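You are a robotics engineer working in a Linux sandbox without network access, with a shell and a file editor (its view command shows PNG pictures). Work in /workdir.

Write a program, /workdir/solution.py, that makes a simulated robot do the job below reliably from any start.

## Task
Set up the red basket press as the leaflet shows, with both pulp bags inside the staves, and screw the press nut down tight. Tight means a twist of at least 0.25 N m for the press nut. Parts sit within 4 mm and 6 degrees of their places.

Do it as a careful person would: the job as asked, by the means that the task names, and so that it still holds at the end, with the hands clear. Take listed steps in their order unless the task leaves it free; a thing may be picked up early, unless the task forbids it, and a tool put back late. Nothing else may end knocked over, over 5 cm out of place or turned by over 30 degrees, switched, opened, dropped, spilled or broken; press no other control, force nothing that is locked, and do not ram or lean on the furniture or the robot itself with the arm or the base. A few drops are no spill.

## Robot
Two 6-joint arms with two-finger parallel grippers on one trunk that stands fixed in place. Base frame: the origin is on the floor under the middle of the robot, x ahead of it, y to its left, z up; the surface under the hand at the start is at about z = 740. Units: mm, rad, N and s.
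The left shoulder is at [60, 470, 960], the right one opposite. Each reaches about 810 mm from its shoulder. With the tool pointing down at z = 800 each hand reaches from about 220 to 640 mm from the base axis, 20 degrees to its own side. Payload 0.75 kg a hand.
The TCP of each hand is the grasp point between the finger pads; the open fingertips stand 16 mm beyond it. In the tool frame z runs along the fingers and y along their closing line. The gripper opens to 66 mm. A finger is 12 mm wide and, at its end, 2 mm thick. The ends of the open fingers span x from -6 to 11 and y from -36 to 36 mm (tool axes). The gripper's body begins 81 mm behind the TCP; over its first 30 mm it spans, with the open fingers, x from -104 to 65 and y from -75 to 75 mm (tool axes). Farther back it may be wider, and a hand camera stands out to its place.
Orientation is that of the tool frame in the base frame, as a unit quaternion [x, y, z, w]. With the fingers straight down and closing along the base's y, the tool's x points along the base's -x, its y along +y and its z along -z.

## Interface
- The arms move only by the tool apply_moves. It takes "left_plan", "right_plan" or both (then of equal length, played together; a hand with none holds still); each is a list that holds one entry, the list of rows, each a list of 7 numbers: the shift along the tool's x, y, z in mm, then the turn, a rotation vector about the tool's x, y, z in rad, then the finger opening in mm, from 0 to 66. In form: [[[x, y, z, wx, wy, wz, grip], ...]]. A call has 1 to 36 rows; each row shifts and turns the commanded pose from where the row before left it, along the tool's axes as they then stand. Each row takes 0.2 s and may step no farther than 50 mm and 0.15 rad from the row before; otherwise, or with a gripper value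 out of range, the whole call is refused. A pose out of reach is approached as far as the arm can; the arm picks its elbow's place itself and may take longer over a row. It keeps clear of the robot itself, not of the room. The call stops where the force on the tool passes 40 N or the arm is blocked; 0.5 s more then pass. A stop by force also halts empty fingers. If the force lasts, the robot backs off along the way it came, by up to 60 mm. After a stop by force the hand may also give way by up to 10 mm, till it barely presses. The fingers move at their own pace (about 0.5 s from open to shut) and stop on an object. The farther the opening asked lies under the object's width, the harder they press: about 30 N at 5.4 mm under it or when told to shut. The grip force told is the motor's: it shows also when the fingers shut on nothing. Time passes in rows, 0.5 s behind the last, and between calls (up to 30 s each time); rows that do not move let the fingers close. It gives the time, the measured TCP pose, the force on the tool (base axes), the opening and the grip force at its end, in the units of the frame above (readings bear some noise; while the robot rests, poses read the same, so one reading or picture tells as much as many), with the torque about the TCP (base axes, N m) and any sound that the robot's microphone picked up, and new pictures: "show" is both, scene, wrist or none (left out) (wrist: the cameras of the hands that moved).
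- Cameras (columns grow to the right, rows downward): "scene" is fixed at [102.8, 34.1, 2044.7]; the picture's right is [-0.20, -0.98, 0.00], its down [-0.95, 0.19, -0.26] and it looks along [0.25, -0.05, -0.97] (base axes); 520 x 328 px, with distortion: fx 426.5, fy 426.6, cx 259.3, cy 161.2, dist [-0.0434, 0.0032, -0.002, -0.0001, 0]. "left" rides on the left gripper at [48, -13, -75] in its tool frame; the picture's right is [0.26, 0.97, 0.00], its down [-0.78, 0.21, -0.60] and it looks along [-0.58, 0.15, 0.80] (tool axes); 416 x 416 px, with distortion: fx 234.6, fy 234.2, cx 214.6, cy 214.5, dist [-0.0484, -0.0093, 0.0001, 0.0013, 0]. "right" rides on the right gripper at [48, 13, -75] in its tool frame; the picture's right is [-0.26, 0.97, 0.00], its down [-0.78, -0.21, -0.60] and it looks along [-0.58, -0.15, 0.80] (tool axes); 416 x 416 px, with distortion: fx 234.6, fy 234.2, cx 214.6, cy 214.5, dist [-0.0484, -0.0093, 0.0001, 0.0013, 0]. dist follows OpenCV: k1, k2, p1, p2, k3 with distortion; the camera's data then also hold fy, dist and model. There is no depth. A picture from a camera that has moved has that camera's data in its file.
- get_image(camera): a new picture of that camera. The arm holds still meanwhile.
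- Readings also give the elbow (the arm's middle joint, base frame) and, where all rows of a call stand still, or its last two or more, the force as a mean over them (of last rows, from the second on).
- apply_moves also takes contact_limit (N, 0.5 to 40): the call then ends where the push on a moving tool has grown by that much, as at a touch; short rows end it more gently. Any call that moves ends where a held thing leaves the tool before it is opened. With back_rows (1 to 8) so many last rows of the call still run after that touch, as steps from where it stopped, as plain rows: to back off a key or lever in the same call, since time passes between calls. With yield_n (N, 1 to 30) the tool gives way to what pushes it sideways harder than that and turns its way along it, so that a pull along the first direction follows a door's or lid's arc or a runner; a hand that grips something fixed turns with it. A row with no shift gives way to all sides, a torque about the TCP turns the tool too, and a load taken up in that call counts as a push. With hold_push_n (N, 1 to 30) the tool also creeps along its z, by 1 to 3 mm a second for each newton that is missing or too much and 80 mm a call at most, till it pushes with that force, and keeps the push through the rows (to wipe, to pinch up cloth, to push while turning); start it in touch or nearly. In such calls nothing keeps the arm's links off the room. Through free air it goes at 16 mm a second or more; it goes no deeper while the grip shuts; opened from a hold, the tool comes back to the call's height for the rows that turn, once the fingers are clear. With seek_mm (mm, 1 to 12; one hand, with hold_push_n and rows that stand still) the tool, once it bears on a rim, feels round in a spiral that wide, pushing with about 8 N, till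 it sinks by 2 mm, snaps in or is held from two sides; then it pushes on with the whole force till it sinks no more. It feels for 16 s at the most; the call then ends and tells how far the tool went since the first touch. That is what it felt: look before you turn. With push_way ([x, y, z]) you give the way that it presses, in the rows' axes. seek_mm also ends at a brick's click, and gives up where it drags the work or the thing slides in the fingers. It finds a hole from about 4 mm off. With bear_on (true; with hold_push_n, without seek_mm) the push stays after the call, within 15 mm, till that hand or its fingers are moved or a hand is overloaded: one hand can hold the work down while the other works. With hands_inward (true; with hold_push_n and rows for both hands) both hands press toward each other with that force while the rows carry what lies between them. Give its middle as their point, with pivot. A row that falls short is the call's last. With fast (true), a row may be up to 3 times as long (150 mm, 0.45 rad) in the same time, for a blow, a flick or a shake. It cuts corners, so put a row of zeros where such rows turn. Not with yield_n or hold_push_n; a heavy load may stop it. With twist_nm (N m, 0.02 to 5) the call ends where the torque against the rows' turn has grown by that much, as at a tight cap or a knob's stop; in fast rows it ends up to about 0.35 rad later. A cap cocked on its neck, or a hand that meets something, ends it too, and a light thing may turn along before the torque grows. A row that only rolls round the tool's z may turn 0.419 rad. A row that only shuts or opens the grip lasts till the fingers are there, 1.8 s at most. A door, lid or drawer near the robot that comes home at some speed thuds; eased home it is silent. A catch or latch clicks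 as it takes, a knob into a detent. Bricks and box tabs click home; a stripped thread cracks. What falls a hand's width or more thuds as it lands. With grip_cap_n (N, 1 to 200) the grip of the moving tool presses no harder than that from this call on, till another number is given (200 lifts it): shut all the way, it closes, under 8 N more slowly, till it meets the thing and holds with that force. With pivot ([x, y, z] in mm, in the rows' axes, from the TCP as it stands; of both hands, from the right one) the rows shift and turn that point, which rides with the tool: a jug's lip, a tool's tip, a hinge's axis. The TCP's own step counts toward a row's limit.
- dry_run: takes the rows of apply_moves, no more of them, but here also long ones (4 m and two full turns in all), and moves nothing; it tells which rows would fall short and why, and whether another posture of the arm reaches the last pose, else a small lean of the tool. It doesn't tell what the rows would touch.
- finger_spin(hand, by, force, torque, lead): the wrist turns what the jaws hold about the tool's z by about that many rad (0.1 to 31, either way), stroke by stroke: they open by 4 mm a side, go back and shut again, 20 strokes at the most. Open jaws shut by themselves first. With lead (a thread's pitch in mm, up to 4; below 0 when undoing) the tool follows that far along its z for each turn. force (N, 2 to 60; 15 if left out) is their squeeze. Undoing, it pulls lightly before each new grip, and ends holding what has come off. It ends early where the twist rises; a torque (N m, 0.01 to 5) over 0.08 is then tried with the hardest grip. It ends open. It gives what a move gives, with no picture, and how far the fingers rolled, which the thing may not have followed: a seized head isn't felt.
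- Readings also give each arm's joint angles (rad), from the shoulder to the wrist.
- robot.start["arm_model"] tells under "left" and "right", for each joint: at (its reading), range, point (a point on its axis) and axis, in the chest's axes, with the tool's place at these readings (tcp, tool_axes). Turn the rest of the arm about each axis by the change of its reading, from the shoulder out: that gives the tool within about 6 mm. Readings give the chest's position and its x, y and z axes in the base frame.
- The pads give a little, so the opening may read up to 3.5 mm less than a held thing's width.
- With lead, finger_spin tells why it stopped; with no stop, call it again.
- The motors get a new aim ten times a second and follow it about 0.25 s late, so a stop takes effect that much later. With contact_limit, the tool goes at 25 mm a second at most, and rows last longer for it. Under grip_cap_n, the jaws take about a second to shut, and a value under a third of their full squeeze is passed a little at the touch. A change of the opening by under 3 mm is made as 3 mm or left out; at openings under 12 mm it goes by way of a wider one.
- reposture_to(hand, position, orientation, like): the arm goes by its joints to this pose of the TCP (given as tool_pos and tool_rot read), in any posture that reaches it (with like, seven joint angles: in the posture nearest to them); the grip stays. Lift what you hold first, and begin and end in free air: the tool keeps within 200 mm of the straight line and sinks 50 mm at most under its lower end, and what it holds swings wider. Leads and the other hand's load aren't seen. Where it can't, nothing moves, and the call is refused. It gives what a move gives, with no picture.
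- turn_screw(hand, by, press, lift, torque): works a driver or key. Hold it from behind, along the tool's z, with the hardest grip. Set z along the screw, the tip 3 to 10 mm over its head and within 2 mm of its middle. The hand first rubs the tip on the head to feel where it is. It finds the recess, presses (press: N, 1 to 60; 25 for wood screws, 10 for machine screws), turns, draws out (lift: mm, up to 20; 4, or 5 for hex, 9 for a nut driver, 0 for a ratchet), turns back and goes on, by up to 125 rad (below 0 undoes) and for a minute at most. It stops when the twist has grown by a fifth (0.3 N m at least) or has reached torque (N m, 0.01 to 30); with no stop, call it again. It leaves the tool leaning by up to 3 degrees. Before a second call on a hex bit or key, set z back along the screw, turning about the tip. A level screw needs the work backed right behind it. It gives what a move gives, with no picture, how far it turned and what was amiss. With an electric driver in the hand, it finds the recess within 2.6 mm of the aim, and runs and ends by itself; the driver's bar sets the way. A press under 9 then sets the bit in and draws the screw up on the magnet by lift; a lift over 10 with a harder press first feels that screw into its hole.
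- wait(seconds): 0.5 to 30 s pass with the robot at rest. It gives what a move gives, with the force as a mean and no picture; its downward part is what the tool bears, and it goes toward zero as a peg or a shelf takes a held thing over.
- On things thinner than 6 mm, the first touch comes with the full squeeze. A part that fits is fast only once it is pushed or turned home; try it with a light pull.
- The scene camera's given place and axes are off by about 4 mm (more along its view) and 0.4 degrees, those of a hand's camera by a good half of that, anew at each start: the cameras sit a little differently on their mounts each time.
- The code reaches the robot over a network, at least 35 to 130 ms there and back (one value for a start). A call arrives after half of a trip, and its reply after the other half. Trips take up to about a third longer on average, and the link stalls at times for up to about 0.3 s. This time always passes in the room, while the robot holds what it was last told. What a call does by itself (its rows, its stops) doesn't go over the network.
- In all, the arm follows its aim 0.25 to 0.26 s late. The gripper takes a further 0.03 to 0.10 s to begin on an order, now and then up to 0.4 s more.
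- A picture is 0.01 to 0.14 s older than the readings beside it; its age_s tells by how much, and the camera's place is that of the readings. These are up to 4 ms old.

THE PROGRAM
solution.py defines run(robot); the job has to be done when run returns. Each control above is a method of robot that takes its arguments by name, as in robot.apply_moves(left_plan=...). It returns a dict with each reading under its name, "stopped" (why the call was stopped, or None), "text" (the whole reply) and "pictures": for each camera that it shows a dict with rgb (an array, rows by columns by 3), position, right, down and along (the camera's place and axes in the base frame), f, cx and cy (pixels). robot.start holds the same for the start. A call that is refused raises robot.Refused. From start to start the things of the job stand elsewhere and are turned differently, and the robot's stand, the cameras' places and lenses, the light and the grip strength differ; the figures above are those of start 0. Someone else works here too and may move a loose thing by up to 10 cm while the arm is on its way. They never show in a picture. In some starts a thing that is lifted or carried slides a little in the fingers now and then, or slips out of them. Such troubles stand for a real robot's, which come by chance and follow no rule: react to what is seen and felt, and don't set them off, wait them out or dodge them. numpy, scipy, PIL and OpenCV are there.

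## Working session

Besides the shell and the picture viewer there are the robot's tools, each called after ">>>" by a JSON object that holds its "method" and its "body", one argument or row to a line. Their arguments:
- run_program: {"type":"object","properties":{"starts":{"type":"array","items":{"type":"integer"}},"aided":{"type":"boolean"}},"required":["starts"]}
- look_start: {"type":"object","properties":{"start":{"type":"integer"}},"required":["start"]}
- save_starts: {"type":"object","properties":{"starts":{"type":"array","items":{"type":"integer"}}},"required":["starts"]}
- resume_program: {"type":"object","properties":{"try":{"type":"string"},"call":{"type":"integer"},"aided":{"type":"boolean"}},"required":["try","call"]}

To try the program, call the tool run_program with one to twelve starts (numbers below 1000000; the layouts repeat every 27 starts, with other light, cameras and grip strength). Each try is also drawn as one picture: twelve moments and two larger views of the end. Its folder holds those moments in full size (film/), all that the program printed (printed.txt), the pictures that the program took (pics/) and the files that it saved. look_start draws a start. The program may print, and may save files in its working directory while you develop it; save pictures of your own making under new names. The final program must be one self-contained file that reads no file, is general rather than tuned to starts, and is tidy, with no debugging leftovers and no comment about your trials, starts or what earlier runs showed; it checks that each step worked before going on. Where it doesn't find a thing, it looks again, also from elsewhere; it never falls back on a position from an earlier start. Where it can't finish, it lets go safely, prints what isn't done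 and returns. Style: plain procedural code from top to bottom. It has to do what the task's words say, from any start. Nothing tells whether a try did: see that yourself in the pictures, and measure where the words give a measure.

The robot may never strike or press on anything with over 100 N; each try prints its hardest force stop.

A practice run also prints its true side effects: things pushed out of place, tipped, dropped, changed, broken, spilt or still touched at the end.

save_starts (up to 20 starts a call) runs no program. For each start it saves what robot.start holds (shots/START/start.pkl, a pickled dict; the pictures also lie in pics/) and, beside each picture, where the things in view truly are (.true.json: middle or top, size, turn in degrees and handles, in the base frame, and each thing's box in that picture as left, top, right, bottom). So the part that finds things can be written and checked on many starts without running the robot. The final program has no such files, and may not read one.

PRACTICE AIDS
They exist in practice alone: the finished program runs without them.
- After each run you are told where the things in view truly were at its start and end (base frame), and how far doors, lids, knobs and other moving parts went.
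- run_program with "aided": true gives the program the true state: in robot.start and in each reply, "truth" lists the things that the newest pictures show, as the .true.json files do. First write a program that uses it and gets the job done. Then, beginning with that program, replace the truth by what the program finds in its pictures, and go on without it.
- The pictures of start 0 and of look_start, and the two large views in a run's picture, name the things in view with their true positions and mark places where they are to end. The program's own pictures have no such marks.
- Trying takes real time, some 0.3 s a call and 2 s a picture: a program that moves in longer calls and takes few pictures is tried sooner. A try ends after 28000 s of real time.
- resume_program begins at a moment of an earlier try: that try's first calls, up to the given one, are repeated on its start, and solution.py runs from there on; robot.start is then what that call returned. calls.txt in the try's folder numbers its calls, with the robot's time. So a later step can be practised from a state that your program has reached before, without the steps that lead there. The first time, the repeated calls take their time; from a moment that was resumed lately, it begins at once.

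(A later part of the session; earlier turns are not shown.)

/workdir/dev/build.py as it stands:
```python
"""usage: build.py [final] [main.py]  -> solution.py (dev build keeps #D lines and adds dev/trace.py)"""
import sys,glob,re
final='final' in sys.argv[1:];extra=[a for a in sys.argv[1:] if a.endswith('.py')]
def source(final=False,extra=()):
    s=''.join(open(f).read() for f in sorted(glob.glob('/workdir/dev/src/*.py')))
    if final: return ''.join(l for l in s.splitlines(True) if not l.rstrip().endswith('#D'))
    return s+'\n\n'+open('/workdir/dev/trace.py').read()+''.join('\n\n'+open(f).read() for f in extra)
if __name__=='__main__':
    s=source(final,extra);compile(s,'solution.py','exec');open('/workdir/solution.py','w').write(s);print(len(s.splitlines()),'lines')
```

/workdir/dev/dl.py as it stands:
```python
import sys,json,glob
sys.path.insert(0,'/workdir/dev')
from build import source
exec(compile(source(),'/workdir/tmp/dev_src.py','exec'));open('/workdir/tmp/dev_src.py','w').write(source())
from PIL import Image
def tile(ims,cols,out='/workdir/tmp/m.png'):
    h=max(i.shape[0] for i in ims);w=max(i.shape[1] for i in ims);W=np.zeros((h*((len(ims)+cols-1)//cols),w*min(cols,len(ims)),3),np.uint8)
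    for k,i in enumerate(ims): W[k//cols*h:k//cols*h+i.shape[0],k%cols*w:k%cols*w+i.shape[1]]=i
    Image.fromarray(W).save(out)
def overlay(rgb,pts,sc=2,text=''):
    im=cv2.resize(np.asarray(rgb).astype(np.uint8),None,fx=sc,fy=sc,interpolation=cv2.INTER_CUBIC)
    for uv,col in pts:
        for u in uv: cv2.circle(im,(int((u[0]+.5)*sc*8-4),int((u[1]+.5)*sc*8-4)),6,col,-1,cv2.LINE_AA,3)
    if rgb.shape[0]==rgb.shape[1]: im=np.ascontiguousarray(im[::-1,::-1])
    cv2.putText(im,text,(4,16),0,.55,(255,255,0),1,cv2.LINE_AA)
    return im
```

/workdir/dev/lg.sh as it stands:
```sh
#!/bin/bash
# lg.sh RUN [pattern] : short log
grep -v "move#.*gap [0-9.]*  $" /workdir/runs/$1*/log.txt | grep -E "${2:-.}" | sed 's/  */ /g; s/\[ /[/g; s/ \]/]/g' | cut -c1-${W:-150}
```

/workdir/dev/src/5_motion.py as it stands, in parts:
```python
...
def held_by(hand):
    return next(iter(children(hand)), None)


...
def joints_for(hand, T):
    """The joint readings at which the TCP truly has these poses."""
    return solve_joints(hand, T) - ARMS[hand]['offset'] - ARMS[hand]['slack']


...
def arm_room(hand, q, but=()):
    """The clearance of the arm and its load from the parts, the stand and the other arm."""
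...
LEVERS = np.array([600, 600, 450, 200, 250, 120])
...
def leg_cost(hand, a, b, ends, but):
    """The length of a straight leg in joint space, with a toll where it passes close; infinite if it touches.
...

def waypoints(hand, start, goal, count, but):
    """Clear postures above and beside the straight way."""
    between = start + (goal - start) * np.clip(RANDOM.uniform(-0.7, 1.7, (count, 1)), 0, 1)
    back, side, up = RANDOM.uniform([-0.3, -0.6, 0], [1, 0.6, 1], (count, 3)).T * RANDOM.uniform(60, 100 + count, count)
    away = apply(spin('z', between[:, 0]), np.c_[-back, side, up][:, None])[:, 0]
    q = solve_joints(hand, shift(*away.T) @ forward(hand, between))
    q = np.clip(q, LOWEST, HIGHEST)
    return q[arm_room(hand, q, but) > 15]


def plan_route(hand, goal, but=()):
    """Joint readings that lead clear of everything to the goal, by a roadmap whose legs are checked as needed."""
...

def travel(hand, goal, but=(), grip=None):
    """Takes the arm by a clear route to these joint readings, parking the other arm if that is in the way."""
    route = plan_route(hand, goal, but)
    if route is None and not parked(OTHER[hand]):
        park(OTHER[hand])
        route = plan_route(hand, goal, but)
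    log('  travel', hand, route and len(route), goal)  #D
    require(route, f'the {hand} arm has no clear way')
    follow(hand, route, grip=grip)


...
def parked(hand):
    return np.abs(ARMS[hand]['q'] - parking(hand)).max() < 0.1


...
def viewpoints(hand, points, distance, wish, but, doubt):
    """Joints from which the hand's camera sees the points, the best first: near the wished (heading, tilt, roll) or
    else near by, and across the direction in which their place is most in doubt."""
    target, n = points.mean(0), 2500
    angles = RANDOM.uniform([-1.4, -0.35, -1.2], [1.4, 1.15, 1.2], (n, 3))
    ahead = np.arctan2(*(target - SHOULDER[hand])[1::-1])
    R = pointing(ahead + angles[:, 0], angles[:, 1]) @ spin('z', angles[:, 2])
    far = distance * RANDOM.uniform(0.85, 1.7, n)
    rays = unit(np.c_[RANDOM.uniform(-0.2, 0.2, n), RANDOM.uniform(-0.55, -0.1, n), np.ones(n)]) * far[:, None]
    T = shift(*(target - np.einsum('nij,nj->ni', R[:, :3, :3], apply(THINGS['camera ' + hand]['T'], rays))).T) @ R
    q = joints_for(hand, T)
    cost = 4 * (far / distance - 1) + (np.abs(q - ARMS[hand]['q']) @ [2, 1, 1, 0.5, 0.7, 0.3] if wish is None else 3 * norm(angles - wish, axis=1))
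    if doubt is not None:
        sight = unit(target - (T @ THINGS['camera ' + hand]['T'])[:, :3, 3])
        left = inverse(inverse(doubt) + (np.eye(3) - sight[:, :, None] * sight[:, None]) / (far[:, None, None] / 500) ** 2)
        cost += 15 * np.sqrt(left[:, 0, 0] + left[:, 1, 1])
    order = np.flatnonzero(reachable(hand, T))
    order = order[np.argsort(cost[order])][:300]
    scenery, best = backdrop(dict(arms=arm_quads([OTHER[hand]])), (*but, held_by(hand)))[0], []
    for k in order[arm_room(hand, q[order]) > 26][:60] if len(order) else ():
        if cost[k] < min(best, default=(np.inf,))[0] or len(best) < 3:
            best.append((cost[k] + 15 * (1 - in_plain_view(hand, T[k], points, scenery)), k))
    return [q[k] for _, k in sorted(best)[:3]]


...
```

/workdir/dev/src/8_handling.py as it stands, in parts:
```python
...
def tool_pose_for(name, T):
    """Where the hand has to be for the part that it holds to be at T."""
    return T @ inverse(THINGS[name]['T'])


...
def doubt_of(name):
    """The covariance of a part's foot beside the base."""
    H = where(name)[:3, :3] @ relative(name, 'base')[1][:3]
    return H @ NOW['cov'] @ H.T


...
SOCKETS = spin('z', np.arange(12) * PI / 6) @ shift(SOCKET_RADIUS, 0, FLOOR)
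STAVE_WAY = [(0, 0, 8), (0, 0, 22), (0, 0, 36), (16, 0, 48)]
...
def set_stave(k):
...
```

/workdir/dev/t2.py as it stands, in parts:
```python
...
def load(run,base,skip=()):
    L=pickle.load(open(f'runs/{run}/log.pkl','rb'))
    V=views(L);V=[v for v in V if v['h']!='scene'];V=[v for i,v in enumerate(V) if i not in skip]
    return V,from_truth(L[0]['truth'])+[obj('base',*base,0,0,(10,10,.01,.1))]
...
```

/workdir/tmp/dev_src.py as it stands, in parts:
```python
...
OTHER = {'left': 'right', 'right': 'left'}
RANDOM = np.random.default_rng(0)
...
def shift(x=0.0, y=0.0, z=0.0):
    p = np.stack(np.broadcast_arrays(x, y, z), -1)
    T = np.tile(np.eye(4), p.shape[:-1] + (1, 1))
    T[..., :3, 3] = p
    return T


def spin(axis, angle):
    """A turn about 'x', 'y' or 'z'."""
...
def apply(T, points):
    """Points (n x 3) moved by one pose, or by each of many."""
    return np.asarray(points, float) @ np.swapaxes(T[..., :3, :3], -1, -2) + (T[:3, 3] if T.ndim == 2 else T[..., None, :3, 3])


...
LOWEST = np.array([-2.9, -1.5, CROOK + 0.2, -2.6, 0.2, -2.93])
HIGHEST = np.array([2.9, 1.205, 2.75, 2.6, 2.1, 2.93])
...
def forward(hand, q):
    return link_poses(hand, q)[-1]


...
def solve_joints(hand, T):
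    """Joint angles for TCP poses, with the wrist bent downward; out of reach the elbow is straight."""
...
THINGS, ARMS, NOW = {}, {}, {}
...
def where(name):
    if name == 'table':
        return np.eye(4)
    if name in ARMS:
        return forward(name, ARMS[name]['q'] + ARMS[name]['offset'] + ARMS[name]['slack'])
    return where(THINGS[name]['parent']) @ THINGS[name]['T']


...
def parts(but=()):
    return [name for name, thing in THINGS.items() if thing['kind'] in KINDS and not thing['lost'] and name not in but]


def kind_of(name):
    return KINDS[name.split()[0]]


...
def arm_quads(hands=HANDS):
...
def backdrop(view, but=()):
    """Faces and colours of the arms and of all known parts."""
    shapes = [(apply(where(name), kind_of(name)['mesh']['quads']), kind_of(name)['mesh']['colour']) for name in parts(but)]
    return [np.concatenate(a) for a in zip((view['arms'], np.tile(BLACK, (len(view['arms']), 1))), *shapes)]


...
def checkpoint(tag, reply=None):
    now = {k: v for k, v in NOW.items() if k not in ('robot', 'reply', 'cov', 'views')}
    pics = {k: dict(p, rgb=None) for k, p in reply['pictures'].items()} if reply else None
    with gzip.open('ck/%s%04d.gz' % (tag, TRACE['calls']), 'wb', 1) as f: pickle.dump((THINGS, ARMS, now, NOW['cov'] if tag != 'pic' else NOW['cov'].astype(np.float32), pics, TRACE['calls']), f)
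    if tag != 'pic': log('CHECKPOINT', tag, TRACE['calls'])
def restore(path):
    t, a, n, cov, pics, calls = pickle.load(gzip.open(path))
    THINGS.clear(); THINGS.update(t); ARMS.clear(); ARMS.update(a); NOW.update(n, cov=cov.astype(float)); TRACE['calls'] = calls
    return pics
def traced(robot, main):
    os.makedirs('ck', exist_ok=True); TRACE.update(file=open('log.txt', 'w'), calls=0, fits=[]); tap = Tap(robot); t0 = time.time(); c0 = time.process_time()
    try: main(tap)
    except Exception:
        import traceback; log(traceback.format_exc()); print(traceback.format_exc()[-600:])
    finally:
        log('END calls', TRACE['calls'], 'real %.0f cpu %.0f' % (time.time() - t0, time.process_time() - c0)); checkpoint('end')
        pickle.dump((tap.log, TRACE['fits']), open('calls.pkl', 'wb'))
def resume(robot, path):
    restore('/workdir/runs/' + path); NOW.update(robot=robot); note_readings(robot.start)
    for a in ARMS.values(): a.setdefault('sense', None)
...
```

```bash
cd /workdir; tail -40 runs/021_start1/log.txt | cut -c1-200; ls runs/021_start1 runs/021_start1/ck | head -60 | tr '\n' ' '
```

```text
  travel right 2 [ 1.12  0.84  0.96  0.37  0.66 -0.49]
   move#215 right 16 lag [ 5.5 17.7 -2.8 18.7 -1.3 -5.8] at [321.9 150.7 891.1] F [-0.3 -1.4  0.4] gap 23.9  
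  picture #216 ['right']
   fit right base None
   fit right rack n=152 sh=0.17 m=0.62 s=5.3 [-0.24 -0.87  0.59 -0.06  0.17  0.  ] sw -0.16 
   fit right stave 1 n=86 sh=0.32 m=0.72 s=0.6 [-0.06  0.05 -0.   -0.11 -0.01  0.28] sw -0.04 
   move#217 right 7 lag [ 4.   8.2  8.2 -5.3 -7.1 -0.2] at [318.7 153.6 881.4] F [-0.3 -0.3  0.5] gap 23.9  
   settle right 0 [1.38 0.74 3.68]
   move#218 right 7 lag [ 2.1 12.5  2.1  3.5  2.  -4.4] at [320.4 154.3 886.1] F [0.2 0.7 1. ] gap 23.9  
   settle right 1 [-0.43 -0.02 -1.04]
   move#219 right 6 lag [ 0.3  8.5  3.8 -3.2  0.8 -0.6] at [318.1 155.  850.3] F [ 0.1 -0.5  1.5] gap 23.9  
   move#220 right 7 lag [ 0.3  7.6  4.3 -3.9 -3.5  0. ] at [319.4 153.9 851.2] F [-1.2 -1.5  0.7] gap 23.9  
   settle right 0 [0.62 0.45 0.8 ]
   move#221 right 2 lag [ 0.   7.5  3.5 -2.9  1.9 -1.2] at [320.  154.3 851.3] F [-0.7 -0.1  0.8] gap 9.1 {'grip_cap_n': 200} 
  shut right stave 1 9.1 10.0 [-0.9  -0.58 -0.3   0.   -0.   -0.  ] 20.0
   move#222 right 8 lag [  0.4 -26.   -5.    1.1  -0.9   2.7] at [320.2 153.5 884.7] F [-0.5  0.6 -2.3] gap 9.1  
   move#223 left 21 lag [-14.6  19.2 -16.9  26.1   9.3 -16.1] at [ 291.6  497.4 1085.9] F [1.9 0.2 0.9] gap 31.9  
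  travel right None [ 0.46  0.6   1.31  0.57  0.66 -0.84]
Traceback (most recent call last):
  File "solution.py", line 1597, in traced
    try: main(tap)
         ~~~~^^^^^
  File "solution.py", line 1618, in main
    set_stave(k); checkpoint('stave%d_' % k)
    ~~~~~~~~~^^^
  File "solution.py", line 1540, in set_stave
    carry(name, where('base') @ SOCKETS[k] @ shift(*STAVE_WAY[-1]) @ plan['turn'])
    ~~~~~^^^^^^^^^^^^^^^^^^^^^^^^^^^^^^^^^^^^^^^^^^^^^^^^^^^^^^^^^^^^^^^^^^^^^^^^^
  File "solution.py", line 1428, in carry
    travel(hand, joints_for(hand, tool_pose_for(name, T)))
    ~~~~~~^^^^^^^^^^^^^^^^^^^^^^^^^^^^^^^^^^^^^^^^^^^^^^^^
  File "solution.py", line 1105, in travel
    require(route, f'the {hand} arm has no clear way')
    ~~~~~~~^^^^^^^^^^^^^^^^^^^^^^^^^^^^^^^^^^^^^^^^^^^
  File "solution.py", line 30, in require
    raise Trouble(complaint)
<run_path>.Trouble: the right arm has no clear way

END calls 223 real 255 cpu 29
CHECKPOINT end 223
runs/021_start1: calls.pkl calls.txt ck film film.png log.txt pics printed.txt solution.py  runs/021_start1/ck: end0223.gz pic0107.gz pic0116.gz pic0120.gz pic0122.gz pic0124.gz pic0136.gz pic0138.gz pic0145.gz pic0149.gz pic0161.gz pic0169.gz pic0171.gz pic0181.gz pic0183.gz pic0190.gz pic0198.gz pic0202.gz pic0204.gz pic0214.gz pic0216.gz stave1_0136.gz stave2_0181.gz stave3_0214.gz 
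```

```bash
cd /workdir; export OMP_NUM_THREADS=1 OPENBLAS_NUM_THREADS=1; cat > dev/u5.py <<'E'
exec(open('/workdir/dev/dl.py').read())
restore('/workdir/runs/021_start1/ck/end0223.gz')
k,name,turn=NOW['job']
hand='right'
T=where('base') @ SOCKETS[k] @ shift(*STAVE_WAY[-1]) @ turn
g=joints_for(hand,tool_pose_for(name,T))
print(ARMS['right']['q'],g,ARMS['left']['q'],parked('left'))
print(arm_room(hand,np.array([ARMS[hand]['q'],g])),arm_room(hand,np.array([ARMS[hand]['q'],g]),['left']))
for n in parts():
    print(n,THINGS[n]['parent'],where(n)[:3,3].round(),arm_room(hand,np.array([ARMS[hand]['q'],g]),[n]))
E
python dev/u5.py
```

```text
[ 1.12  0.85  0.96  0.37  0.67 -0.5 ] [ 0.46  0.6   1.31  0.57  0.66 -0.84] [ 0.15 -0.54  1.99 -0.03  1.48  0.04] True
[16.35 15.72] [16.35 15.72]
leaflet table [ 680. -209.  740.] [16.35 15.72]
base table [ 513. -103.  740.] [16.35 15.72]
rack table [419. 147. 740.] [30.05 15.72]
stave 0 rack [316. 105. 748.] [16.35 15.72]
stave 1 right [320. 156. 787.] [16.35 15.72]
stave 2 base [562. -75. 770.] [16.35 15.72]
stave 3 rack [382. 100. 748.] [16.35 15.72]
stave 4 rack [386. 149. 748.] [16.35 15.72]
stave 5 base [ 570. -103.  769.] [16.35 22.12]
stave 6 rack [447.  94. 748.] [16.35 15.72]
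stave 7 rack [451. 144. 748.] [16.35 15.72]
stave 8 base [542. -54. 770.] [16.35 15.72]
stave 9 rack [513.  88. 748.] [16.35 15.72]
stave 10 rack [517. 138. 748.] [16.35 15.72]
stave 11 base [514. -46. 768.] [16.35 15.72]
hoop table [ 508. -326.  740.] [16.35 15.72]
plate table [ 357. -306.  740.] [16.35 15.72]
bag 0 base [ 514. -102.  768.] [16.35 15.72]
bag 1 base [ 515. -105.  771.] [16.35 15.72]
nut table [ 569. -509.  740.] [16.35 15.72]
washer table [ 439. -496.  757.] [16.35 15.72]
stand table [ 439. -496.  740.] [16.35 15.72]
block table [ 630. -407.  740.] [16.35 15.72]
```

```bash
cd /workdir; export OMP_NUM_THREADS=1 OPENBLAS_NUM_THREADS=1; cat >> dev/u5.py <<'E'
import time
for i in range(4):
    t=time.time();r=plan_route(hand,g);print(r and len(r),time.time()-t)
nodes=np.array([ARMS[hand]['q'],g]);ends=list(zip(nodes,arm_room(hand,nodes)))
up=joints_for(hand,shift(z=95)@where(hand));up2=joints_for(hand,shift(z=80)@tool_pose_for(name,T))
for a,b in ((nodes[0],up),(up,up2),(up2,g)):
    print(leg_cost(hand,a,b,ends,()),arm_room(hand,np.linspace(a,b,10)))
E
python dev/u5.py | tail -7
```

```text
None 5.209027528762817
None 5.882556200027466
None 5.090839385986328
None 5.344274282455444
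15.0 [16.35 26.9  32.   32.   32.   32.   32.   32.   32.   32.  ]
193.1763543473689 [32.   30.46 28.18 30.62 32.   32.   17.17 15.1  17.28 29.18]
93.30482974269451 [29.18 23.32 17.29 14.69 14.41 14.3  14.37 14.62 15.06 15.72]
```

```bash
cd /workdir; export OMP_NUM_THREADS=1 OPENBLAS_NUM_THREADS=1; python - <<'E'
import re
p='dev/src/5_motion.py';s=open(p).read()
a=s.index('def waypoints');b=s.index('def travel')
s=s[:a]+'''def displaced(hand, q, back, side, up):
    """The postures with the hand moved so far toward its shoulder, sideways and up."""
    away = apply(spin('z', q[:, 0]), np.c_[-back, side, up][:, None])[:, 0]
    return np.clip(solve_joints(hand, shift(*away.T) @ forward(hand, q)), LOWEST, HIGHEST)


def waypoints(hand, start, goal, count, but):
    """Clear postures over the two ends of a way or, given a count, at random above and beside it."""
    if count:
        between = start + (goal - start) * np.clip(RANDOM.uniform(-0.7, 1.7, (count, 1)), 0, 1)
        q = displaced(hand, between, *RANDOM.uniform([-0.3, -0.6, 0], [1, 0.6, 1], (count, 3)).T * RANDOM.uniform(60, 100 + count, count))
    else:
        q = displaced(hand, np.repeat([start, goal], 5, 0), *np.tile([[0, 0, 0, 50, 90], [0] * 5, [45, 90, 140, 90, 180]], 2))
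    return q[arm_room(hand, q, but) > 15]


def plan_route(hand, goal, but=()):
    """Joint readings that lead clear of everything to the goal, by a roadmap whose legs are checked as needed."""
    nodes, checked, best = np.array([ARMS[hand]['q'], goal]), {}, (np.inf, None)
    ends = list(zip(nodes, arm_room(hand, nodes, but)))
    for count in (0, 40, 120, 250) if ends[1][1] > 0 else ():
        nodes = np.r_[nodes, waypoints(hand, *nodes[:2], count, but)]
        costs = np.abs(nodes[:, None] - nodes) @ LEVERS / 22 + 4
        for _ in range(30 + count // 2):
            blocked = np.bincount([i for (i, j), cost in checked.items() if cost == np.inf], minlength=len(nodes))
            guessed = costs + np.add.outer(blocked, blocked) * (1 + count // 100)
            for leg, cost in checked.items():
                guessed[leg] = cost
            total, before = dijkstra(guessed, indices=0, return_predecessors=True)
            if total[1] >= 0.7 * best[0] - 10:
                break
            route = [1]
            while route[0]:
                route.insert(0, before[route[0]])
            for i, j in zip(route, route[1:]):
                if (i, j) not in checked:
                    checked[i, j] = checked[j, i] = leg_cost(hand, nodes[i], nodes[j], ends, but)
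            best = min(best, (sum(checked[leg] for leg in zip(route, route[1:])), list(nodes[route[1:]])), key=lambda b: b[0])
        if best[0] < 120 + 30 * count + np.abs(goal - nodes[0]) @ LEVERS / 22:
            break
    return best[1]


'''+s[b:]
open(p,'w').write(s)
E
python dev/u5.py | tail -7;  dev/lg.sh 021 "picture|==|travel" | sed -n 20,60p
```

```text
3 0.365145206451416
3 0.35871148109436035
3 0.3592672348022461
3 0.35335421562194824
15.0 [16.35 26.9  32.   32.   32.   32.   32.   32.   32.   32.  ]
193.1763543473689 [32.   30.46 28.18 30.62 32.   32.   17.17 15.1  17.28 29.18]
93.30482974269451 [29.18 23.32 17.29 14.69 14.41 14.3  14.37 14.62 15.06 15.72]
 travel left 3 [-0.88 0.83 1.01 0.7 0.45 -0.83]
 picture #145 ['left']
 picture #149 ['left']
== sighted [0.9 0.7 30.1 0.2 -0.1 -0.] sd [0.87 3.31 0.68 1.79 0.47 0.93]
== sighted [0.9 0.7 30.1 0.2 -0.1 -0.] sd [0.87 3.31 0.68 1.79 0.47 0.93]
== poised [-1.3 -0.7 29.5 -0.1 -0.1 -0.2] sd [0.99 3.32 0.8 1.79 0.48 0.93]
== pushed [-1.8 -2.3 26. -0.7 -0. -0.4] sd [1.04 3.32 0.84 1.79 0.48 0.93]
== stirred [-1.6 -2.8 25.4 -0.5 0.5 -0.3] sd [1.05 3.32 0.86 1.79 0.48 0.93]
== pushed [-1.1 -3.9 25.3 -0.9 0.3 -0.4] sd [1.07 3.32 0.88 1.79 0.48 0.93]
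== stirred [-1.9 -4.3 25. -0.9 0.8 -0.4] sd [1.08 3.32 0.89 1.79 0.48 0.93]
 picture #161 ['left']
== sighted [-0.2 -1. 32.9 -0. -0.3 0.1] sd [0.96 3.87 0.68 2.15 0.55 0.99]
== sighted [-0.2 -1. 32.9 -0. -0.3 0.1] sd [0.96 3.87 0.68 2.15 0.55 0.99]
== poised [0.3 -1.3 28.1 0.2 0.1 0.2] sd [0.98 3.87 0.7 2.15 0.55 0.99]
== pushed [-0.1 -2.8 25.5 -0.4 0.2 0.2] sd [1.03 3.87 0.76 2.15 0.55 0.99]
== stirred [1. -2.8 25.2 -0.1 0.6 0.1] sd [1.06 3.88 0.8 2.15 0.55 0.99]
== pushed [1.4 -3.4 25.2 -0.3 0.4 -0.1] sd [1.08 3.88 0.81 2.15 0.55 0.99]
== stirred [0.7 -5.2 24.9 -0.8 0.7 -0.] sd [1.1 3.88 0.84 2.15 0.55 0.99]
 picture #169 ['left']
== sighted [0.4 0.6 36.8 0.3 -0.1 -0.1] sd [1.04 4.34 0.71 2.45 0.6 1.03]
 picture #171 ['right']
== sighted [1.3 -0.9 35.5 -0.5 -0.5 -0.1] sd [0.55 0.52 0.64 0.54 0.27 0.91]
== poised [-1.2 1.2 28.3 0.1 -0. -0.1] sd [0.69 0.58 0.74 0.54 0.28 0.91]
== pushed [-0.1 -0. 22.6 0. 0.1 0.1] sd [0.73 0.6 0.76 0.54 0.28 0.91]
== stirred [-0.3 2. 18. 0.3 0.4 0.3] sd [0.77 0.62 0.79 0.54 0.28 0.91]
== down [0.1 0.4 10.2 0. 0.2 0.4] sd [0.83 0.65 0.83 0.55 0.28 0.91]
 picture #181 ['left']
== seated [0. -0. 0. -0. -0. -0.] sd [0.4 0.4 3. 1.15 1.15 1.15]
 travel left 3 [-0.17 0.78 1.47 -1.42 1.33 2.26]
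 picture #183 ['left']
 travel left 2 [-0.54 0.76 1.19 -1.24 1.62 1.92]
 travel right 2 [1.04 0.26 1.42 -0.06 0.66 0.29]
 picture #190 ['right']
 travel right 2 [0.94 0.78 0.98 -0.65 0.98 1.27]
 picture #198 ['right']
 picture #202 ['right']
== sighted [-0.4 -1.9 32.1 -0.5 -0. -0.3] sd [0.39 1.6 0.59 0.65 0.2 0.71]
 picture #204 ['left']
== sighted [-0.5 -0.3 32.3 -0.7 0.2 -0.1] sd [0.3 0.27 0.32 0.21 0.17 0.68]
== poised [0.1 -0.5 29.7 -0.5 -0.2 -0.1] sd [0.6 0.5 0.52 0.22 0.2 0.68]
== pushed [0.1 -0.5 19.1 -0.4 0.1 -0.1] sd [0.64 0.53 0.55 0.22 0.2 0.68]
```

```bash
cd /workdir; export OMP_NUM_THREADS=1 OPENBLAS_NUM_THREADS=1; cat > dev/u6.py <<'E'
exec(open('/workdir/dev/dl.py').read())
import time
for c in (149,161):
    restore('/workdir/runs/021_start1/ck/pic%04d.gz'%c)
    k,name,turn=NOW['job']
    t=time.time()
    qs=viewpoints('right',apply(where(name), kind_of(name)['marks']),150,None,[name],doubt_of(name)+np.eye(3)*.01)
    print(ARMS['right']['q'],qs,time.time()-t)
    for q in qs:
        t=time.time();r=plan_route('right',q);print(r and len(r),time.time()-t, arm_room('right',np.array([ARMS['right']['q'],q])))
E
python dev/u6.py
```

```text
[ 0.28  1.14  0.64  0.97  1.29 -2.45] [array([ 0.49,  0.71,  0.88,  0.44,  1.29, -1.58]), array([ 0.54,  0.63,  0.99,  0.29,  1.27, -1.2 ]), array([ 0.56,  0.55,  1.12,  0.35,  1.12, -0.08])] 0.15200304985046387
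2 0.03891777992248535 [32. 32.]
2 0.04596066474914551 [32.   31.85]
2 0.1233985424041748 [32.  26.4]
[ 0.28  1.15  0.64  0.97  1.29 -2.46] [array([ 0.51,  0.85,  0.62,  0.28,  1.5 , -0.1 ]), array([ 0.47,  0.68,  1.05,  0.43,  1.14, -0.04]), array([ 0.54,  0.92,  0.52,  0.2 ,  1.61, -0.55])] 0.13421249389648438
2 0.043074846267700195 [32.   28.05]
2 0.04679393768310547 [32.   27.99]
2 0.05879354476928711 [32.  29.9]
```

```bash
cd /workdir; export OMP_NUM_THREADS=1 OPENBLAS_NUM_THREADS=1; cat > dev/u6.py <<'E'
exec(open('/workdir/runs/021_start1/solution.py').read())
import time
for c in (149,161):
    restore('/workdir/runs/021_start1/ck/pic%04d.gz'%c)
    k,name,turn=NOW['job']
    t=time.time()
    qs=viewpoints('right',apply(where(name), kind_of(name)['marks']),150,None,[name],doubt_of(name))
    print(ARMS['right']['q'],qs,time.time()-t)
    for q in qs:
        t=time.time();r=plan_route('right',q);print(r and len(r),time.time()-t, arm_room('right',np.array([ARMS['right']['q'],q])))
E
python dev/u6.py
```

```text
[ 0.28  1.14  0.64  0.97  1.29 -2.45] [array([ 0.49,  0.71,  0.88,  0.44,  1.29, -1.58]), array([ 0.54,  0.63,  0.99,  0.29,  1.27, -1.2 ]), array([ 0.56,  0.55,  1.12,  0.35,  1.12, -0.08])] 0.13842391967773438
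2 0.06623554229736328 [32. 32.]
2 0.06780672073364258 [32.   31.85]
2 0.12426590919494629 [32.  26.4]
[ 0.28  1.15  0.64  0.97  1.29 -2.46] [array([ 0.55,  0.85,  0.6 ,  0.25,  1.41, -0.53]), array([ 0.44,  0.84,  0.78,  0.55,  1.27, -0.63]), array([ 0.48,  0.99,  0.49,  0.38,  1.5 , -0.28])] 0.13096237182617188
2 0.039842844009399414 [32.   27.03]
2 0.03539562225341797 [32. 32.]
2 0.09576010704040527 [32.   28.14]
```

```bash
cd /workdir; export OMP_NUM_THREADS=1 OPENBLAS_NUM_THREADS=1; cat > dev/u6.py <<'E'
exec(open('/workdir/dev/dl.py').read())
import time
for c in (149,161):
    pics=restore('/workdir/runs/021_start1/ck/pic%04d.gz'%c)
    k,name,turn=NOW['job']
    f=glob.glob('/workdir/runs/021_start1/pics/*');
    R=(where('base')@SOCKETS[k])[:3,:3]
    doubt=R@np.diag([.87,3.31,.68])**2@R.T
    for rep in range(3):
        t=time.time()
        qs=viewpoints('right',apply(where(name), kind_of(name)['marks']),150,None,[name],doubt)
        print(qs,time.time()-t)
        for q in qs:
            t=time.time();r=plan_route('right',q);print(r and len(r),time.time()-t, arm_room('right',np.array([ARMS['right']['q'],q])))
E
python dev/u6.py; sed -n '/picture #149/,/picture #161/p' runs/021_start1/log.txt | head -8 | cut -c1-170
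```

```text
[] 0.1417255401611328
[] 0.13154363632202148
[] 0.142547607421875
[array([ 0.49,  0.99,  0.47,  0.33,  1.5 , -0.26]), array([ 0.43,  0.92,  0.66,  0.48,  1.37, -0.36])] 0.13284039497375488
2 0.05542349815368652 [32.   29.63]
2 0.0343012809753418 [32.   29.07]
[] 0.13029742240905762
[] 0.13032293319702148
  picture #149 ['left']
   fit left base n=46 sh=0.05 m=0.64 s=0.6 [ 0.2  -0.28  0.58 -0.   -0.11 -0.07] sw 0.08 
   fit left rack None
   fit left stave 8 n=65 sh=0.14 m=0.72 s=0.0 [ 0.04 -0.06 -0.17 -0.02 -0.02  0.01] sw -0.01 
==  sighted [ 0.9  0.7 30.1  0.2 -0.1 -0. ] sd [0.87 3.31 0.68 1.79 0.47 0.93]
==  sighted [ 0.9  0.7 30.1  0.2 -0.1 -0. ] sd [0.87 3.31 0.68 1.79 0.47 0.93]
   move#150 left 7 lag [  4.2  15.3   0.7 -13.6  -2.7   8.1] at [541.9 -52.5 903.5] F [ 0.4 -1.2 -0.2] gap 9.1  
   settle left 0 [-1.67 -0.8  -0.79]
```

```bash
cd /workdir; export OMP_NUM_THREADS=1 OPENBLAS_NUM_THREADS=1; python - <<'E'
p='dev/src/5_motion.py';s=open(p).read()
old=s[s.index("    order = order[np.argsort(cost[order])][:300]"):s.index("        if cost[k] < min(best")]
new='''    order, clear = order[np.argsort(cost[order])], []
    for chunk in np.split(order, range(200, len(order), 200)) if len(order) else ():
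        clear += list(chunk[arm_room(hand, q[chunk]) > 26]) if len(clear) < 60 else []
    scenery, best = backdrop(dict(arms=arm_quads([OTHER[hand]])), (*but, held_by(hand)))[0], []
    for k in clear[:80]:
'''
s=s.replace(old,new);open(p,'w').write(s)
E
python dev/u6.py | cut -c1-150 | head -8
cat > dev/m4.py <<'E'
def main(robot):
    resume(robot, '021_start1/ck/stave3_0214.gz')
    for k in NOW['order'][4:]:
        set_stave(k); checkpoint('stave%d_' % k)
def run(robot): traced(robot, main)
E
python dev/build.py dev/m4.py
```

```text
[array([ 0.46,  0.94,  0.53,  0.45,  1.57, -1.93]), array([ 0.42,  0.75,  0.95,  0.61,  1.16, -1.83]), array([ 0.37,  0.75,  0.96,  0.72,  1.27, -2.26
2 0.032830238342285156 [32. 32.]
1 0.020986318588256836 [32. 32.]
1 0.019008398056030273 [32. 32.]
[array([ 0.49,  0.69,  0.95,  0.47,  1.15, -2.07]), array([ 0.36,  0.7 ,  1.2 ,  0.8 ,  1.09, -2.71]), array([ 0.34,  0.78,  1.06,  0.9 ,  1.16, -0.89
2 0.03822612762451172 [32. 32.]
2 0.03720736503601074 [32. 32.]
2 0.03757596015930176 [32.   31.75]
1629 lines
```

>>> {"method": "resume_program", "body": {
  "try": "runs/021_start1",
  "call": 214
}}

```text
start 1: the program ran to its end; ended at 954 s after 247 calls; force stops 0; side effects: none; picture: runs/022_start1/film.png
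truly, at the start (base frame, mm): oak stave middle [329.0, 205.0, 803.0], turned -94.0 degrees; oak stave middle [325.0, 155.0, 803.0], turned -94.0 degrees; oak stave middle [321.0, 105.0, 803.0], turned -94.0 degrees; oak stave middle [395.0, 200.0, 803.0], turned -94.0 degrees; oak stave middle [391.0, 150.0, 803.0], turned -94.0 degrees; oak stave middle [387.0, 100.0, 803.0], turned -94.0 degrees; oak stave middle [460.0, 195.0, 803.0], turned -94.0 degrees; oak stave middle [456.0, 145.0, 803.0], turned -94.0 degrees; oak stave middle [453.0, 95.0, 803.0], turned -94.0 degrees; oak stave middle [526.0, 190.0, 803.0], turned -94.0 degrees; oak stave middle [522.0, 140.0, 803.0], turned -94.0 degrees; oak stave middle [518.0, 90.0, 803.0], turned -94.0 degrees; pulp bag middle [352.0, -37.0, 775.0], turned 169.0 degrees; pulp bag middle [397.0, -171.0, 775.0], turned -94.0 degrees; iron hoop middle [511.0, -324.0, 751.0], turned -97.0 degrees; pressing plate middle [361.0, -298.0, 765.0], turned 69.0 degrees
truly, at the end (base frame, mm): oak stave middle [569.0, -72.0, 825.0], turned -60.0 degrees; oak stave middle [568.0, -128.0, 825.0], turned -120.0 degrees; oak stave middle [472.0, -72.0, 825.0], turned -120.0 degrees; oak stave middle [576.0, -100.0, 825.0], turned -90.0 degrees; oak stave middle [492.0, -52.0, 825.0], turned -150.0 degrees; oak stave middle [464.0, -100.0, 825.0], turned -90.0 degrees; oak stave middle [548.0, -51.0, 825.0], turned -30.0 degrees; oak stave middle [548.0, -148.0, 825.0], turned -150.0 degrees; oak stave middle [471.0, -128.0, 825.0], turned -60.0 degrees; oak stave middle [520.0, -44.0, 825.0], turned -180.0 degrees; oak stave middle [520.0, -156.0, 825.0], turned -180.0 degrees; oak stave middle [492.0, -148.0, 825.0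], turned 150.0 degrees; pulp bag middle [494.0, -101.0, 805.0], turned 89.0 degrees; pulp bag middle [547.0, -97.0, 805.0], turned -88.0 degrees; iron hoop middle [511.0, -324.0, 751.0], turned -97.0 degrees; pressing plate middle [361.0, -298.0, 765.0], turned 69.0 degrees
```

```bash
cd /workdir; dev/lg.sh 022 "PLAN|== +(poised|down)|CHECK|END|NO$" | head -80; python -c "
from PIL import Image
im=Image.open('runs/022_start1/film.png');print(im.size)"
```

```text
PLAN stave 1 right cost 1.3 t40 d15 10.0
 fit right base n=88 sh=0.10 m=0.54 s=0.2 [0.08 0.08 0.1 0. -0.03 0.01] sw 0.06 NO
== poised [0.2 0.1 29.6 0. -0. 0.3] sd [0.62 0.65 0.51 0.39 0.2 0.74]
== down [-0.5 -0.2 8.7 0. 0.2 0.1] sd [0.73 0.72 0.6 0.39 0.21 0.74]
CHECKPOINT stave11_ 241
PLAN stave 4 left cost 3.0 t75 d55 10.0 t20 d15 10.0 [300.81 59.48 925.62]
== poised [0.1 0.5 28.3 0.1 -0.1 0.3] sd [0.41 0.6 0.73 0.34 0.2 0.64]
== down [-0.4 0.4 12.2 0.5 0.2 -0.3] sd [0.54 0.7 0.78 0.35 0.21 0.64]
CHECKPOINT stave4_ 273
PLAN stave 7 left cost 2.8 t75 d55 10.0 t15 d15 10.0 [389.85 -19.03 908.16]
 fit left base n=101 sh=0.12 m=0.48 s=0.5 [0.21 0.43 -0.97 0.09 0.06 0.06] sw -0.02 NO
== poised [-1.5 0.2 29.6 0.1 0.1 0.5] sd [0.47 0.69 0.87 0.36 0.2 0.82]
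== down [-0.7 -1.3 11.9 -0.2 -0.1 -0.2] sd [0.6 0.79 0.91 0.36 0.21 0.82]
CHECKPOINT stave10_ 304
PLAN stave 10 left cost 2.8 t75 d55 10.0 t15 d15 10.0 [322.88 -40.78 914.04]
 fit left stave 10 n=33 sh=0.07 m=0.64 s=0.4 [-0.01 -0. 0.13 0.08 0.03 0.04] sw 0.01 NO
== poised [-0.1 -0.2 28.4 0. -0.1 -0.1] sd [0.4 0.6 0.85 0.34 0.22 0.85]
== down [-0.8 -0.5 8.3 -0.2 -0.2 -0.2] sd [0.58 0.72 0.89 0.35 0.23 0.85]
 fit right base n=151 sh=0.17 m=0.55 s=0.4 [0.01 -0.17 0.04 -0.06 -0.03 0.04] sw 0.07 NO
CHECKPOINT stave9_ 335
PLAN stave 0 right cost 0.5 t25 d15 10.0
== poised [0.4 -0.2 28.6 -0.1 -0.1 0.3] sd [0.47 0.67 0.82 0.4 0.21 0.69]
 fit right stave 0 n=69 sh=0.22 m=0.51 s=4.3 [0.11 -2.03 1.15 -1.49 0.09 -0.44] sw -0.08 NO
 fit left rack n=25 sh=0.03 m=0.42 s=0.0 [0.05 -0.04 -0.04 -0. -0.01 -0.01] sw 0.02 NO
== poised [-1.3 0.4 28.1 -0. 0.2 -0.2] sd [0.56 0.51 0.51 0.33 0.31 0.86]
== down [0.1 -2.5 6.5 -0.2 0.2 0.2] sd [0.67 0.65 0.6 0.34 0.31 0.86]
CHECKPOINT stave5_ 375
PLAN stave 3 right cost 0.8 t35 d15 10.0
== poised [2.3 1.1 26.9 0.3 -0.1 -0.] sd [0.53 0.61 0.69 0.47 0.2 0.62]
== down [1.3 -0.4 7.4 0.2 -0.2 0.2] sd [0.67 0.67 0.73 0.48 0.22 0.62]
CHECKPOINT stave6_ 400
PLAN stave 6 right cost 2.1 t45 d15 10.0
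== poised [-0.1 -0.3 30.1 -0.1 -0.2 0.] sd [0.44 0.61 0.39 0.3 0.18 0.75]
== down [0.9 -2.1 10. -0.1 -0.2 -0.] sd [0.56 0.69 0.47 0.31 0.19 0.75]
CHECKPOINT stave7_ 422
PLAN stave 9 left cost 6.3 t65 d55 10.0 t25 d10 10.0 [303.22 -59.32 917.29]
 fit left rack n=32 sh=0.04 m=0.62 s=1.7 [0.45 0.27 0.14 0.04 -0.09 -0.03] sw -0.10 NO
 fit left base n=266 sh=0.30 m=0.51 s=0.4 [0.13 0.36 0.18 0.01 -0.08 0.06] sw -0.05 NO
 fit left stave 9 n=39 sh=0.12 m=0.64 s=3.2 [-1.86 -2.04 0.77 -0.74 0.44 -0.1] sw 0.07 NO
 fit left base n=239 sh=0.27 m=0.50 s=0.9 [0.64 -0.36 1.06 -0.05 -0.14 -0.02] sw -0.06 NO
 fit left stave 9 n=27 sh=0.09 m=0.49 s=4.0 [-2.41 -2.42 0.51 -0.77 0.46 0.08] sw 0.03 NO
== poised [0.2 1.6 29.5 0.1 0.1 -0.1] sd [0.69 1.57 0.85 0.72 0.31 0.85]
== down [-0.5 -0.6 8.8 0.1 -0.1 -0.1] sd [0.82 1.6 0.88 0.73 0.32 0.85]
CHECKPOINT stave8_ 461
END calls 461 real 467 cpu 31
CHECKPOINT end 461
(1280, 1000)
```

View /workdir/runs/022_start1/film.png

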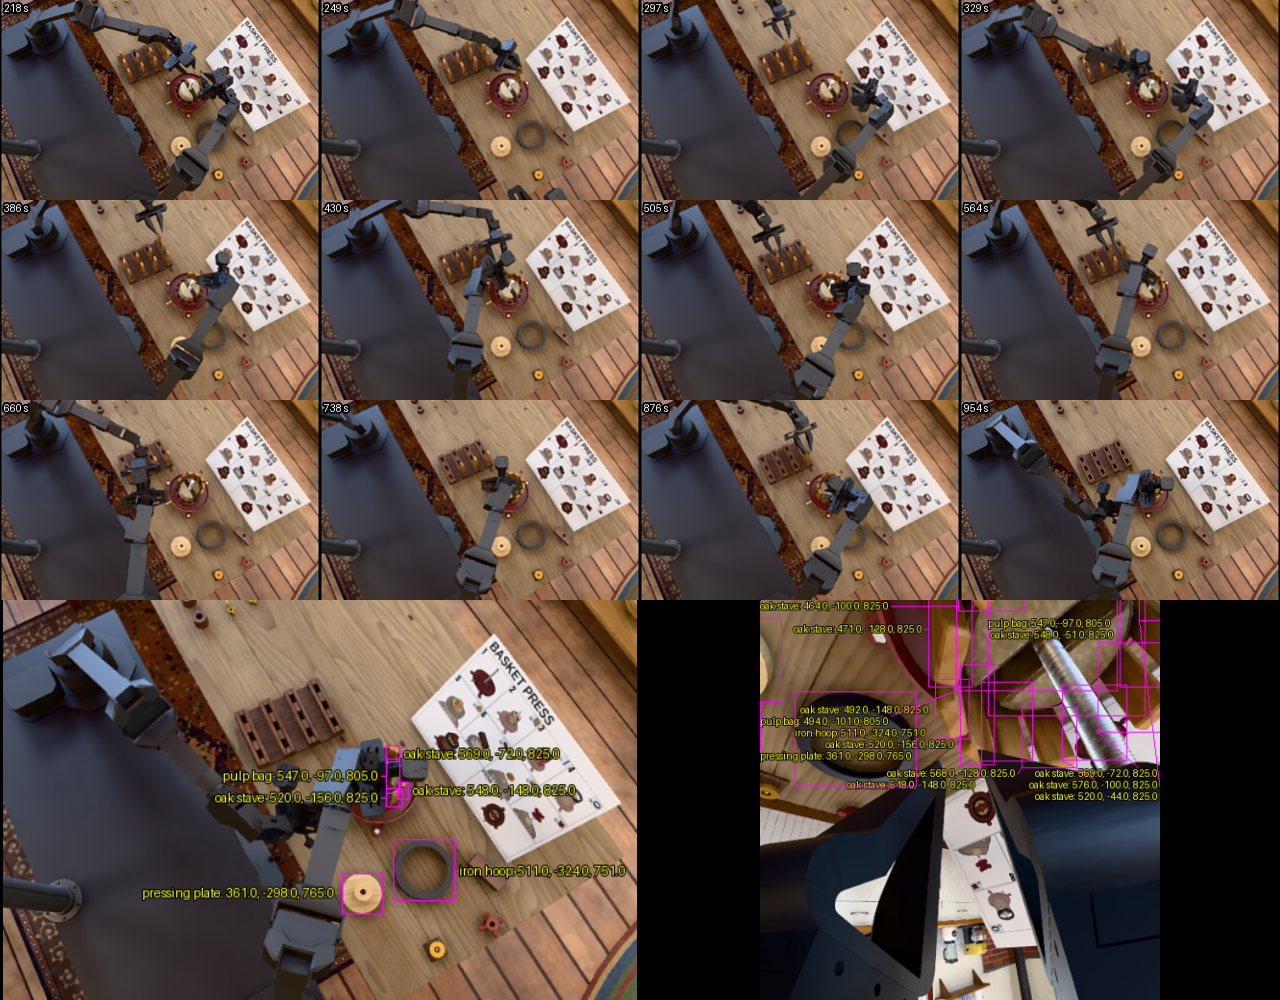

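```bash
cd /workdir; ls shots | tr '\n' ' '; ls shots/1 shots/1/pics; python - <<'E'
import json,glob
for s in range(27):
    d={}
    for f in glob.glob(f'shots/{s}/pics/*.true.json'):
        j=json.load(open(f))
        L=j if isinstance(j,list) else j.get('things',j)
        for t in L:
            d.setdefault(t['name'],set()).add((tuple(round(v) for v in (t.get('middle') or t.get('top'))[:2]),round(t.get('turn',t.get('turn_deg',0)) or 0)))
    if s==0: print(L[0], list(d))
    print(s,{k.split()[-1]:(list(v) if len(v)<3 else (round(sum(a[0][0] for a in v)/len(v)),round(sum(a[0][1] for a in v)/len(v)),len(v))) for k,v in d.items()})
E
```

```text
0 1 10 11 12 13 14 15 16 17 18 19 2 20 21 22 23 24 25 26 27 28 29 3 30 31 32 33 34 35 36 37 38 39 4 5 6 7 8 9 shots/1:
pics
start.pkl

shots/1/pics:
000_left.json
000_left.png
000_left.true.json
000_right.json
000_right.png
000_right.true.json
000_scene.json
000_scene.png
000_scene.true.jsonTraceback (most recent call last):
  File "<stdin>", line 8, in <module>
TypeError: 'NoneType' object is not subscriptable
```

```bash
cd /workdir; head -c 700 shots/1/pics/000_scene.true.json; echo; python - <<'E'
import json,glob
for s in range(27):
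    d={}
    for f in glob.glob(f'shots/{s}/pics/*.true.json'):
        j=json.load(open(f))
        L=j if isinstance(j,list) else j.get('things',j)
        for t in L:
            p=[v for k,v in t.items() if isinstance(v,list) and len(v)==3 and k not in('size','size_mm')]
            a=[v for k,v in t.items() if 'turn' in k]
            if p: d.setdefault(t['name'],set()).add((round(p[0][0]),round(p[0][1]),round(a[0]) if a and a[0] is not None else 0))
    print(s,' '.join('%s %s'%(k.split()[-1],(' '.join('%d,%d/%d'%a for a in v) if len(v)<3 else '%d,%d x%d'%(sum(a[0] for a in v)/len(v),sum(a[1] for a in v)/len(v),len(v)))) for k,v in d.items()))
E
```

```text
{"time_s": 0.0, "things": [{"name": "oak stave", "centre": [329.0, 205.0, 803.0], "size": [21.0, 10.0, 110.0], "yaw": -94.0, "tilt": 0, "foot_top_z": [748.0, 858.0], "box": [191, 81, 200, 101]}, {"name": "oak stave", "centre": [325.0, 155.0, 803.0], "size": [21.0, 10.0, 110.0], "yaw": -94.0, "tilt": 0, "foot_top_z": [748.0, 858.0], "box": [199, 96, 207, 116]}, {"name": "oak stave", "centre": [321.0, 105.0, 803.0], "size": [21.0, 10.0, 110.0], "yaw": -94.0, "tilt": 0, "foot_top_z": [748.0, 858.0], "box": [205, 111, 215, 127]}, {"name": "oak stave", "centre": [395.0, 200.0, 803.0], "size": [21.0, 10.0, 110.0], "yaw": -94.0, "tilt": 0, "foot_top_z": [748.0, 858.0], "box": [213, 72, 221, 93]}, {
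0 stave 506,219 x12 bag 466,80/0 310,-55/0 hoop 559,-224/0 plate 393,-203/0
1 stave 423,147 x12 bag 397,-171/0 352,-37/0 hoop 511,-324/0 plate 361,-298/0
2 stave 543,273 x12 bag 351,-8/0 354,124/0 hoop 547,-160/0 plate 390,-185/0
3 stave 562,259 x12 bag 323,114/0 334,-87/0 hoop 503,-186/0 plate 342,-212/0
4 stave 449,187 x12 bag 370,8/0 323,-108/0 hoop 554,-260/0 plate 346,-269/0
5 stave 411,216 x12 bag 312,26/0 294,-113/0 hoop 507,-240/0 plate 338,-246/0
6 stave 505,215 x12 bag 380,-17/0 337,231/0 hoop 556,-260/0 plate 356,-205/0
7 stave 437,221 x12 bag 323,-8/0 338,-121/0 hoop 495,-279/0 plate 301,-250/0
8 stave 527,279 x12 bag 269,-3/0 348,133/0 hoop 430,-205/0 plate 280,-213/0
9 stave 491,281 x12 bag 265,247/0 303,-14/0 hoop 481,-218/0 plate 311,-248/0
10 stave 427,207 x12 bag 338,-85/0 275,15/0 hoop 528,-288/0 plate 359,-198/0
11 stave 468,185 x12 bag 321,-372/0 314,-118/0 hoop 539,-271/0 plate 339,-257/0
12 stave 400,135 x12 bag 360,-192/0 301,-59/0 hoop 521,-265/0 plate 342,-298/0
13 stave 505,229 x12 bag 415,66/0 407,-25/0 hoop 639,-168/0 plate 481,-201/0
14 stave 458,76 x12 bag 288,136/0 310,-162/0 hoop 531,-321/0 plate 336,-376/0
15 stave 435,239 x12 bag 346,63/0 356,-32/0 hoop 585,-138/0 plate 365,-299/0
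16 stave 449,105 x12 bag 429,-58/0 363,-209/0 hoop 575,-306/0 plate 384,-358/0
17 stave 446,254 x12 bag 326,62/0 315,-112/0 hoop 521,-164/0 plate 332,-290/0
18 stave 502,266 x12 bag 306,66/0 338,-74/0 hoop 526,-170/0 plate 311,-205/0
19 stave 526,365 x12 bag 356,177/0 268,172/0 hoop 522,-88/0 plate 338,-51/0
20 stave 473,180 x12 bag 322,6/0 301,-172/0 hoop 532,-290/0 plate 333,-351/0
21 stave 511,312 x12 bag 379,-40/0 362,114/0 hoop 517,-177/0 plate 369,-178/0
22 stave 503,230 x12 bag 372,28/0 347,-102/0 hoop 562,-224/0 plate 386,-225/0
23 stave 491,279 x12 bag 359,64/0 325,-59/0 hoop 525,-190/0 plate 368,-224/0
24 stave 538,323 x12 bag 395,117/0 350,-1/0 hoop 562,-120/0 plate 345,-179/0
25 stave 400,263 x12 bag 325,91/0 590,125/0 hoop 519,-159/0 plate 338,-172/0
26 stave 502,113 x12 bag 347,-89/0 361,-188/0 hoop 574,-385/0 plate 380,-349/0
```

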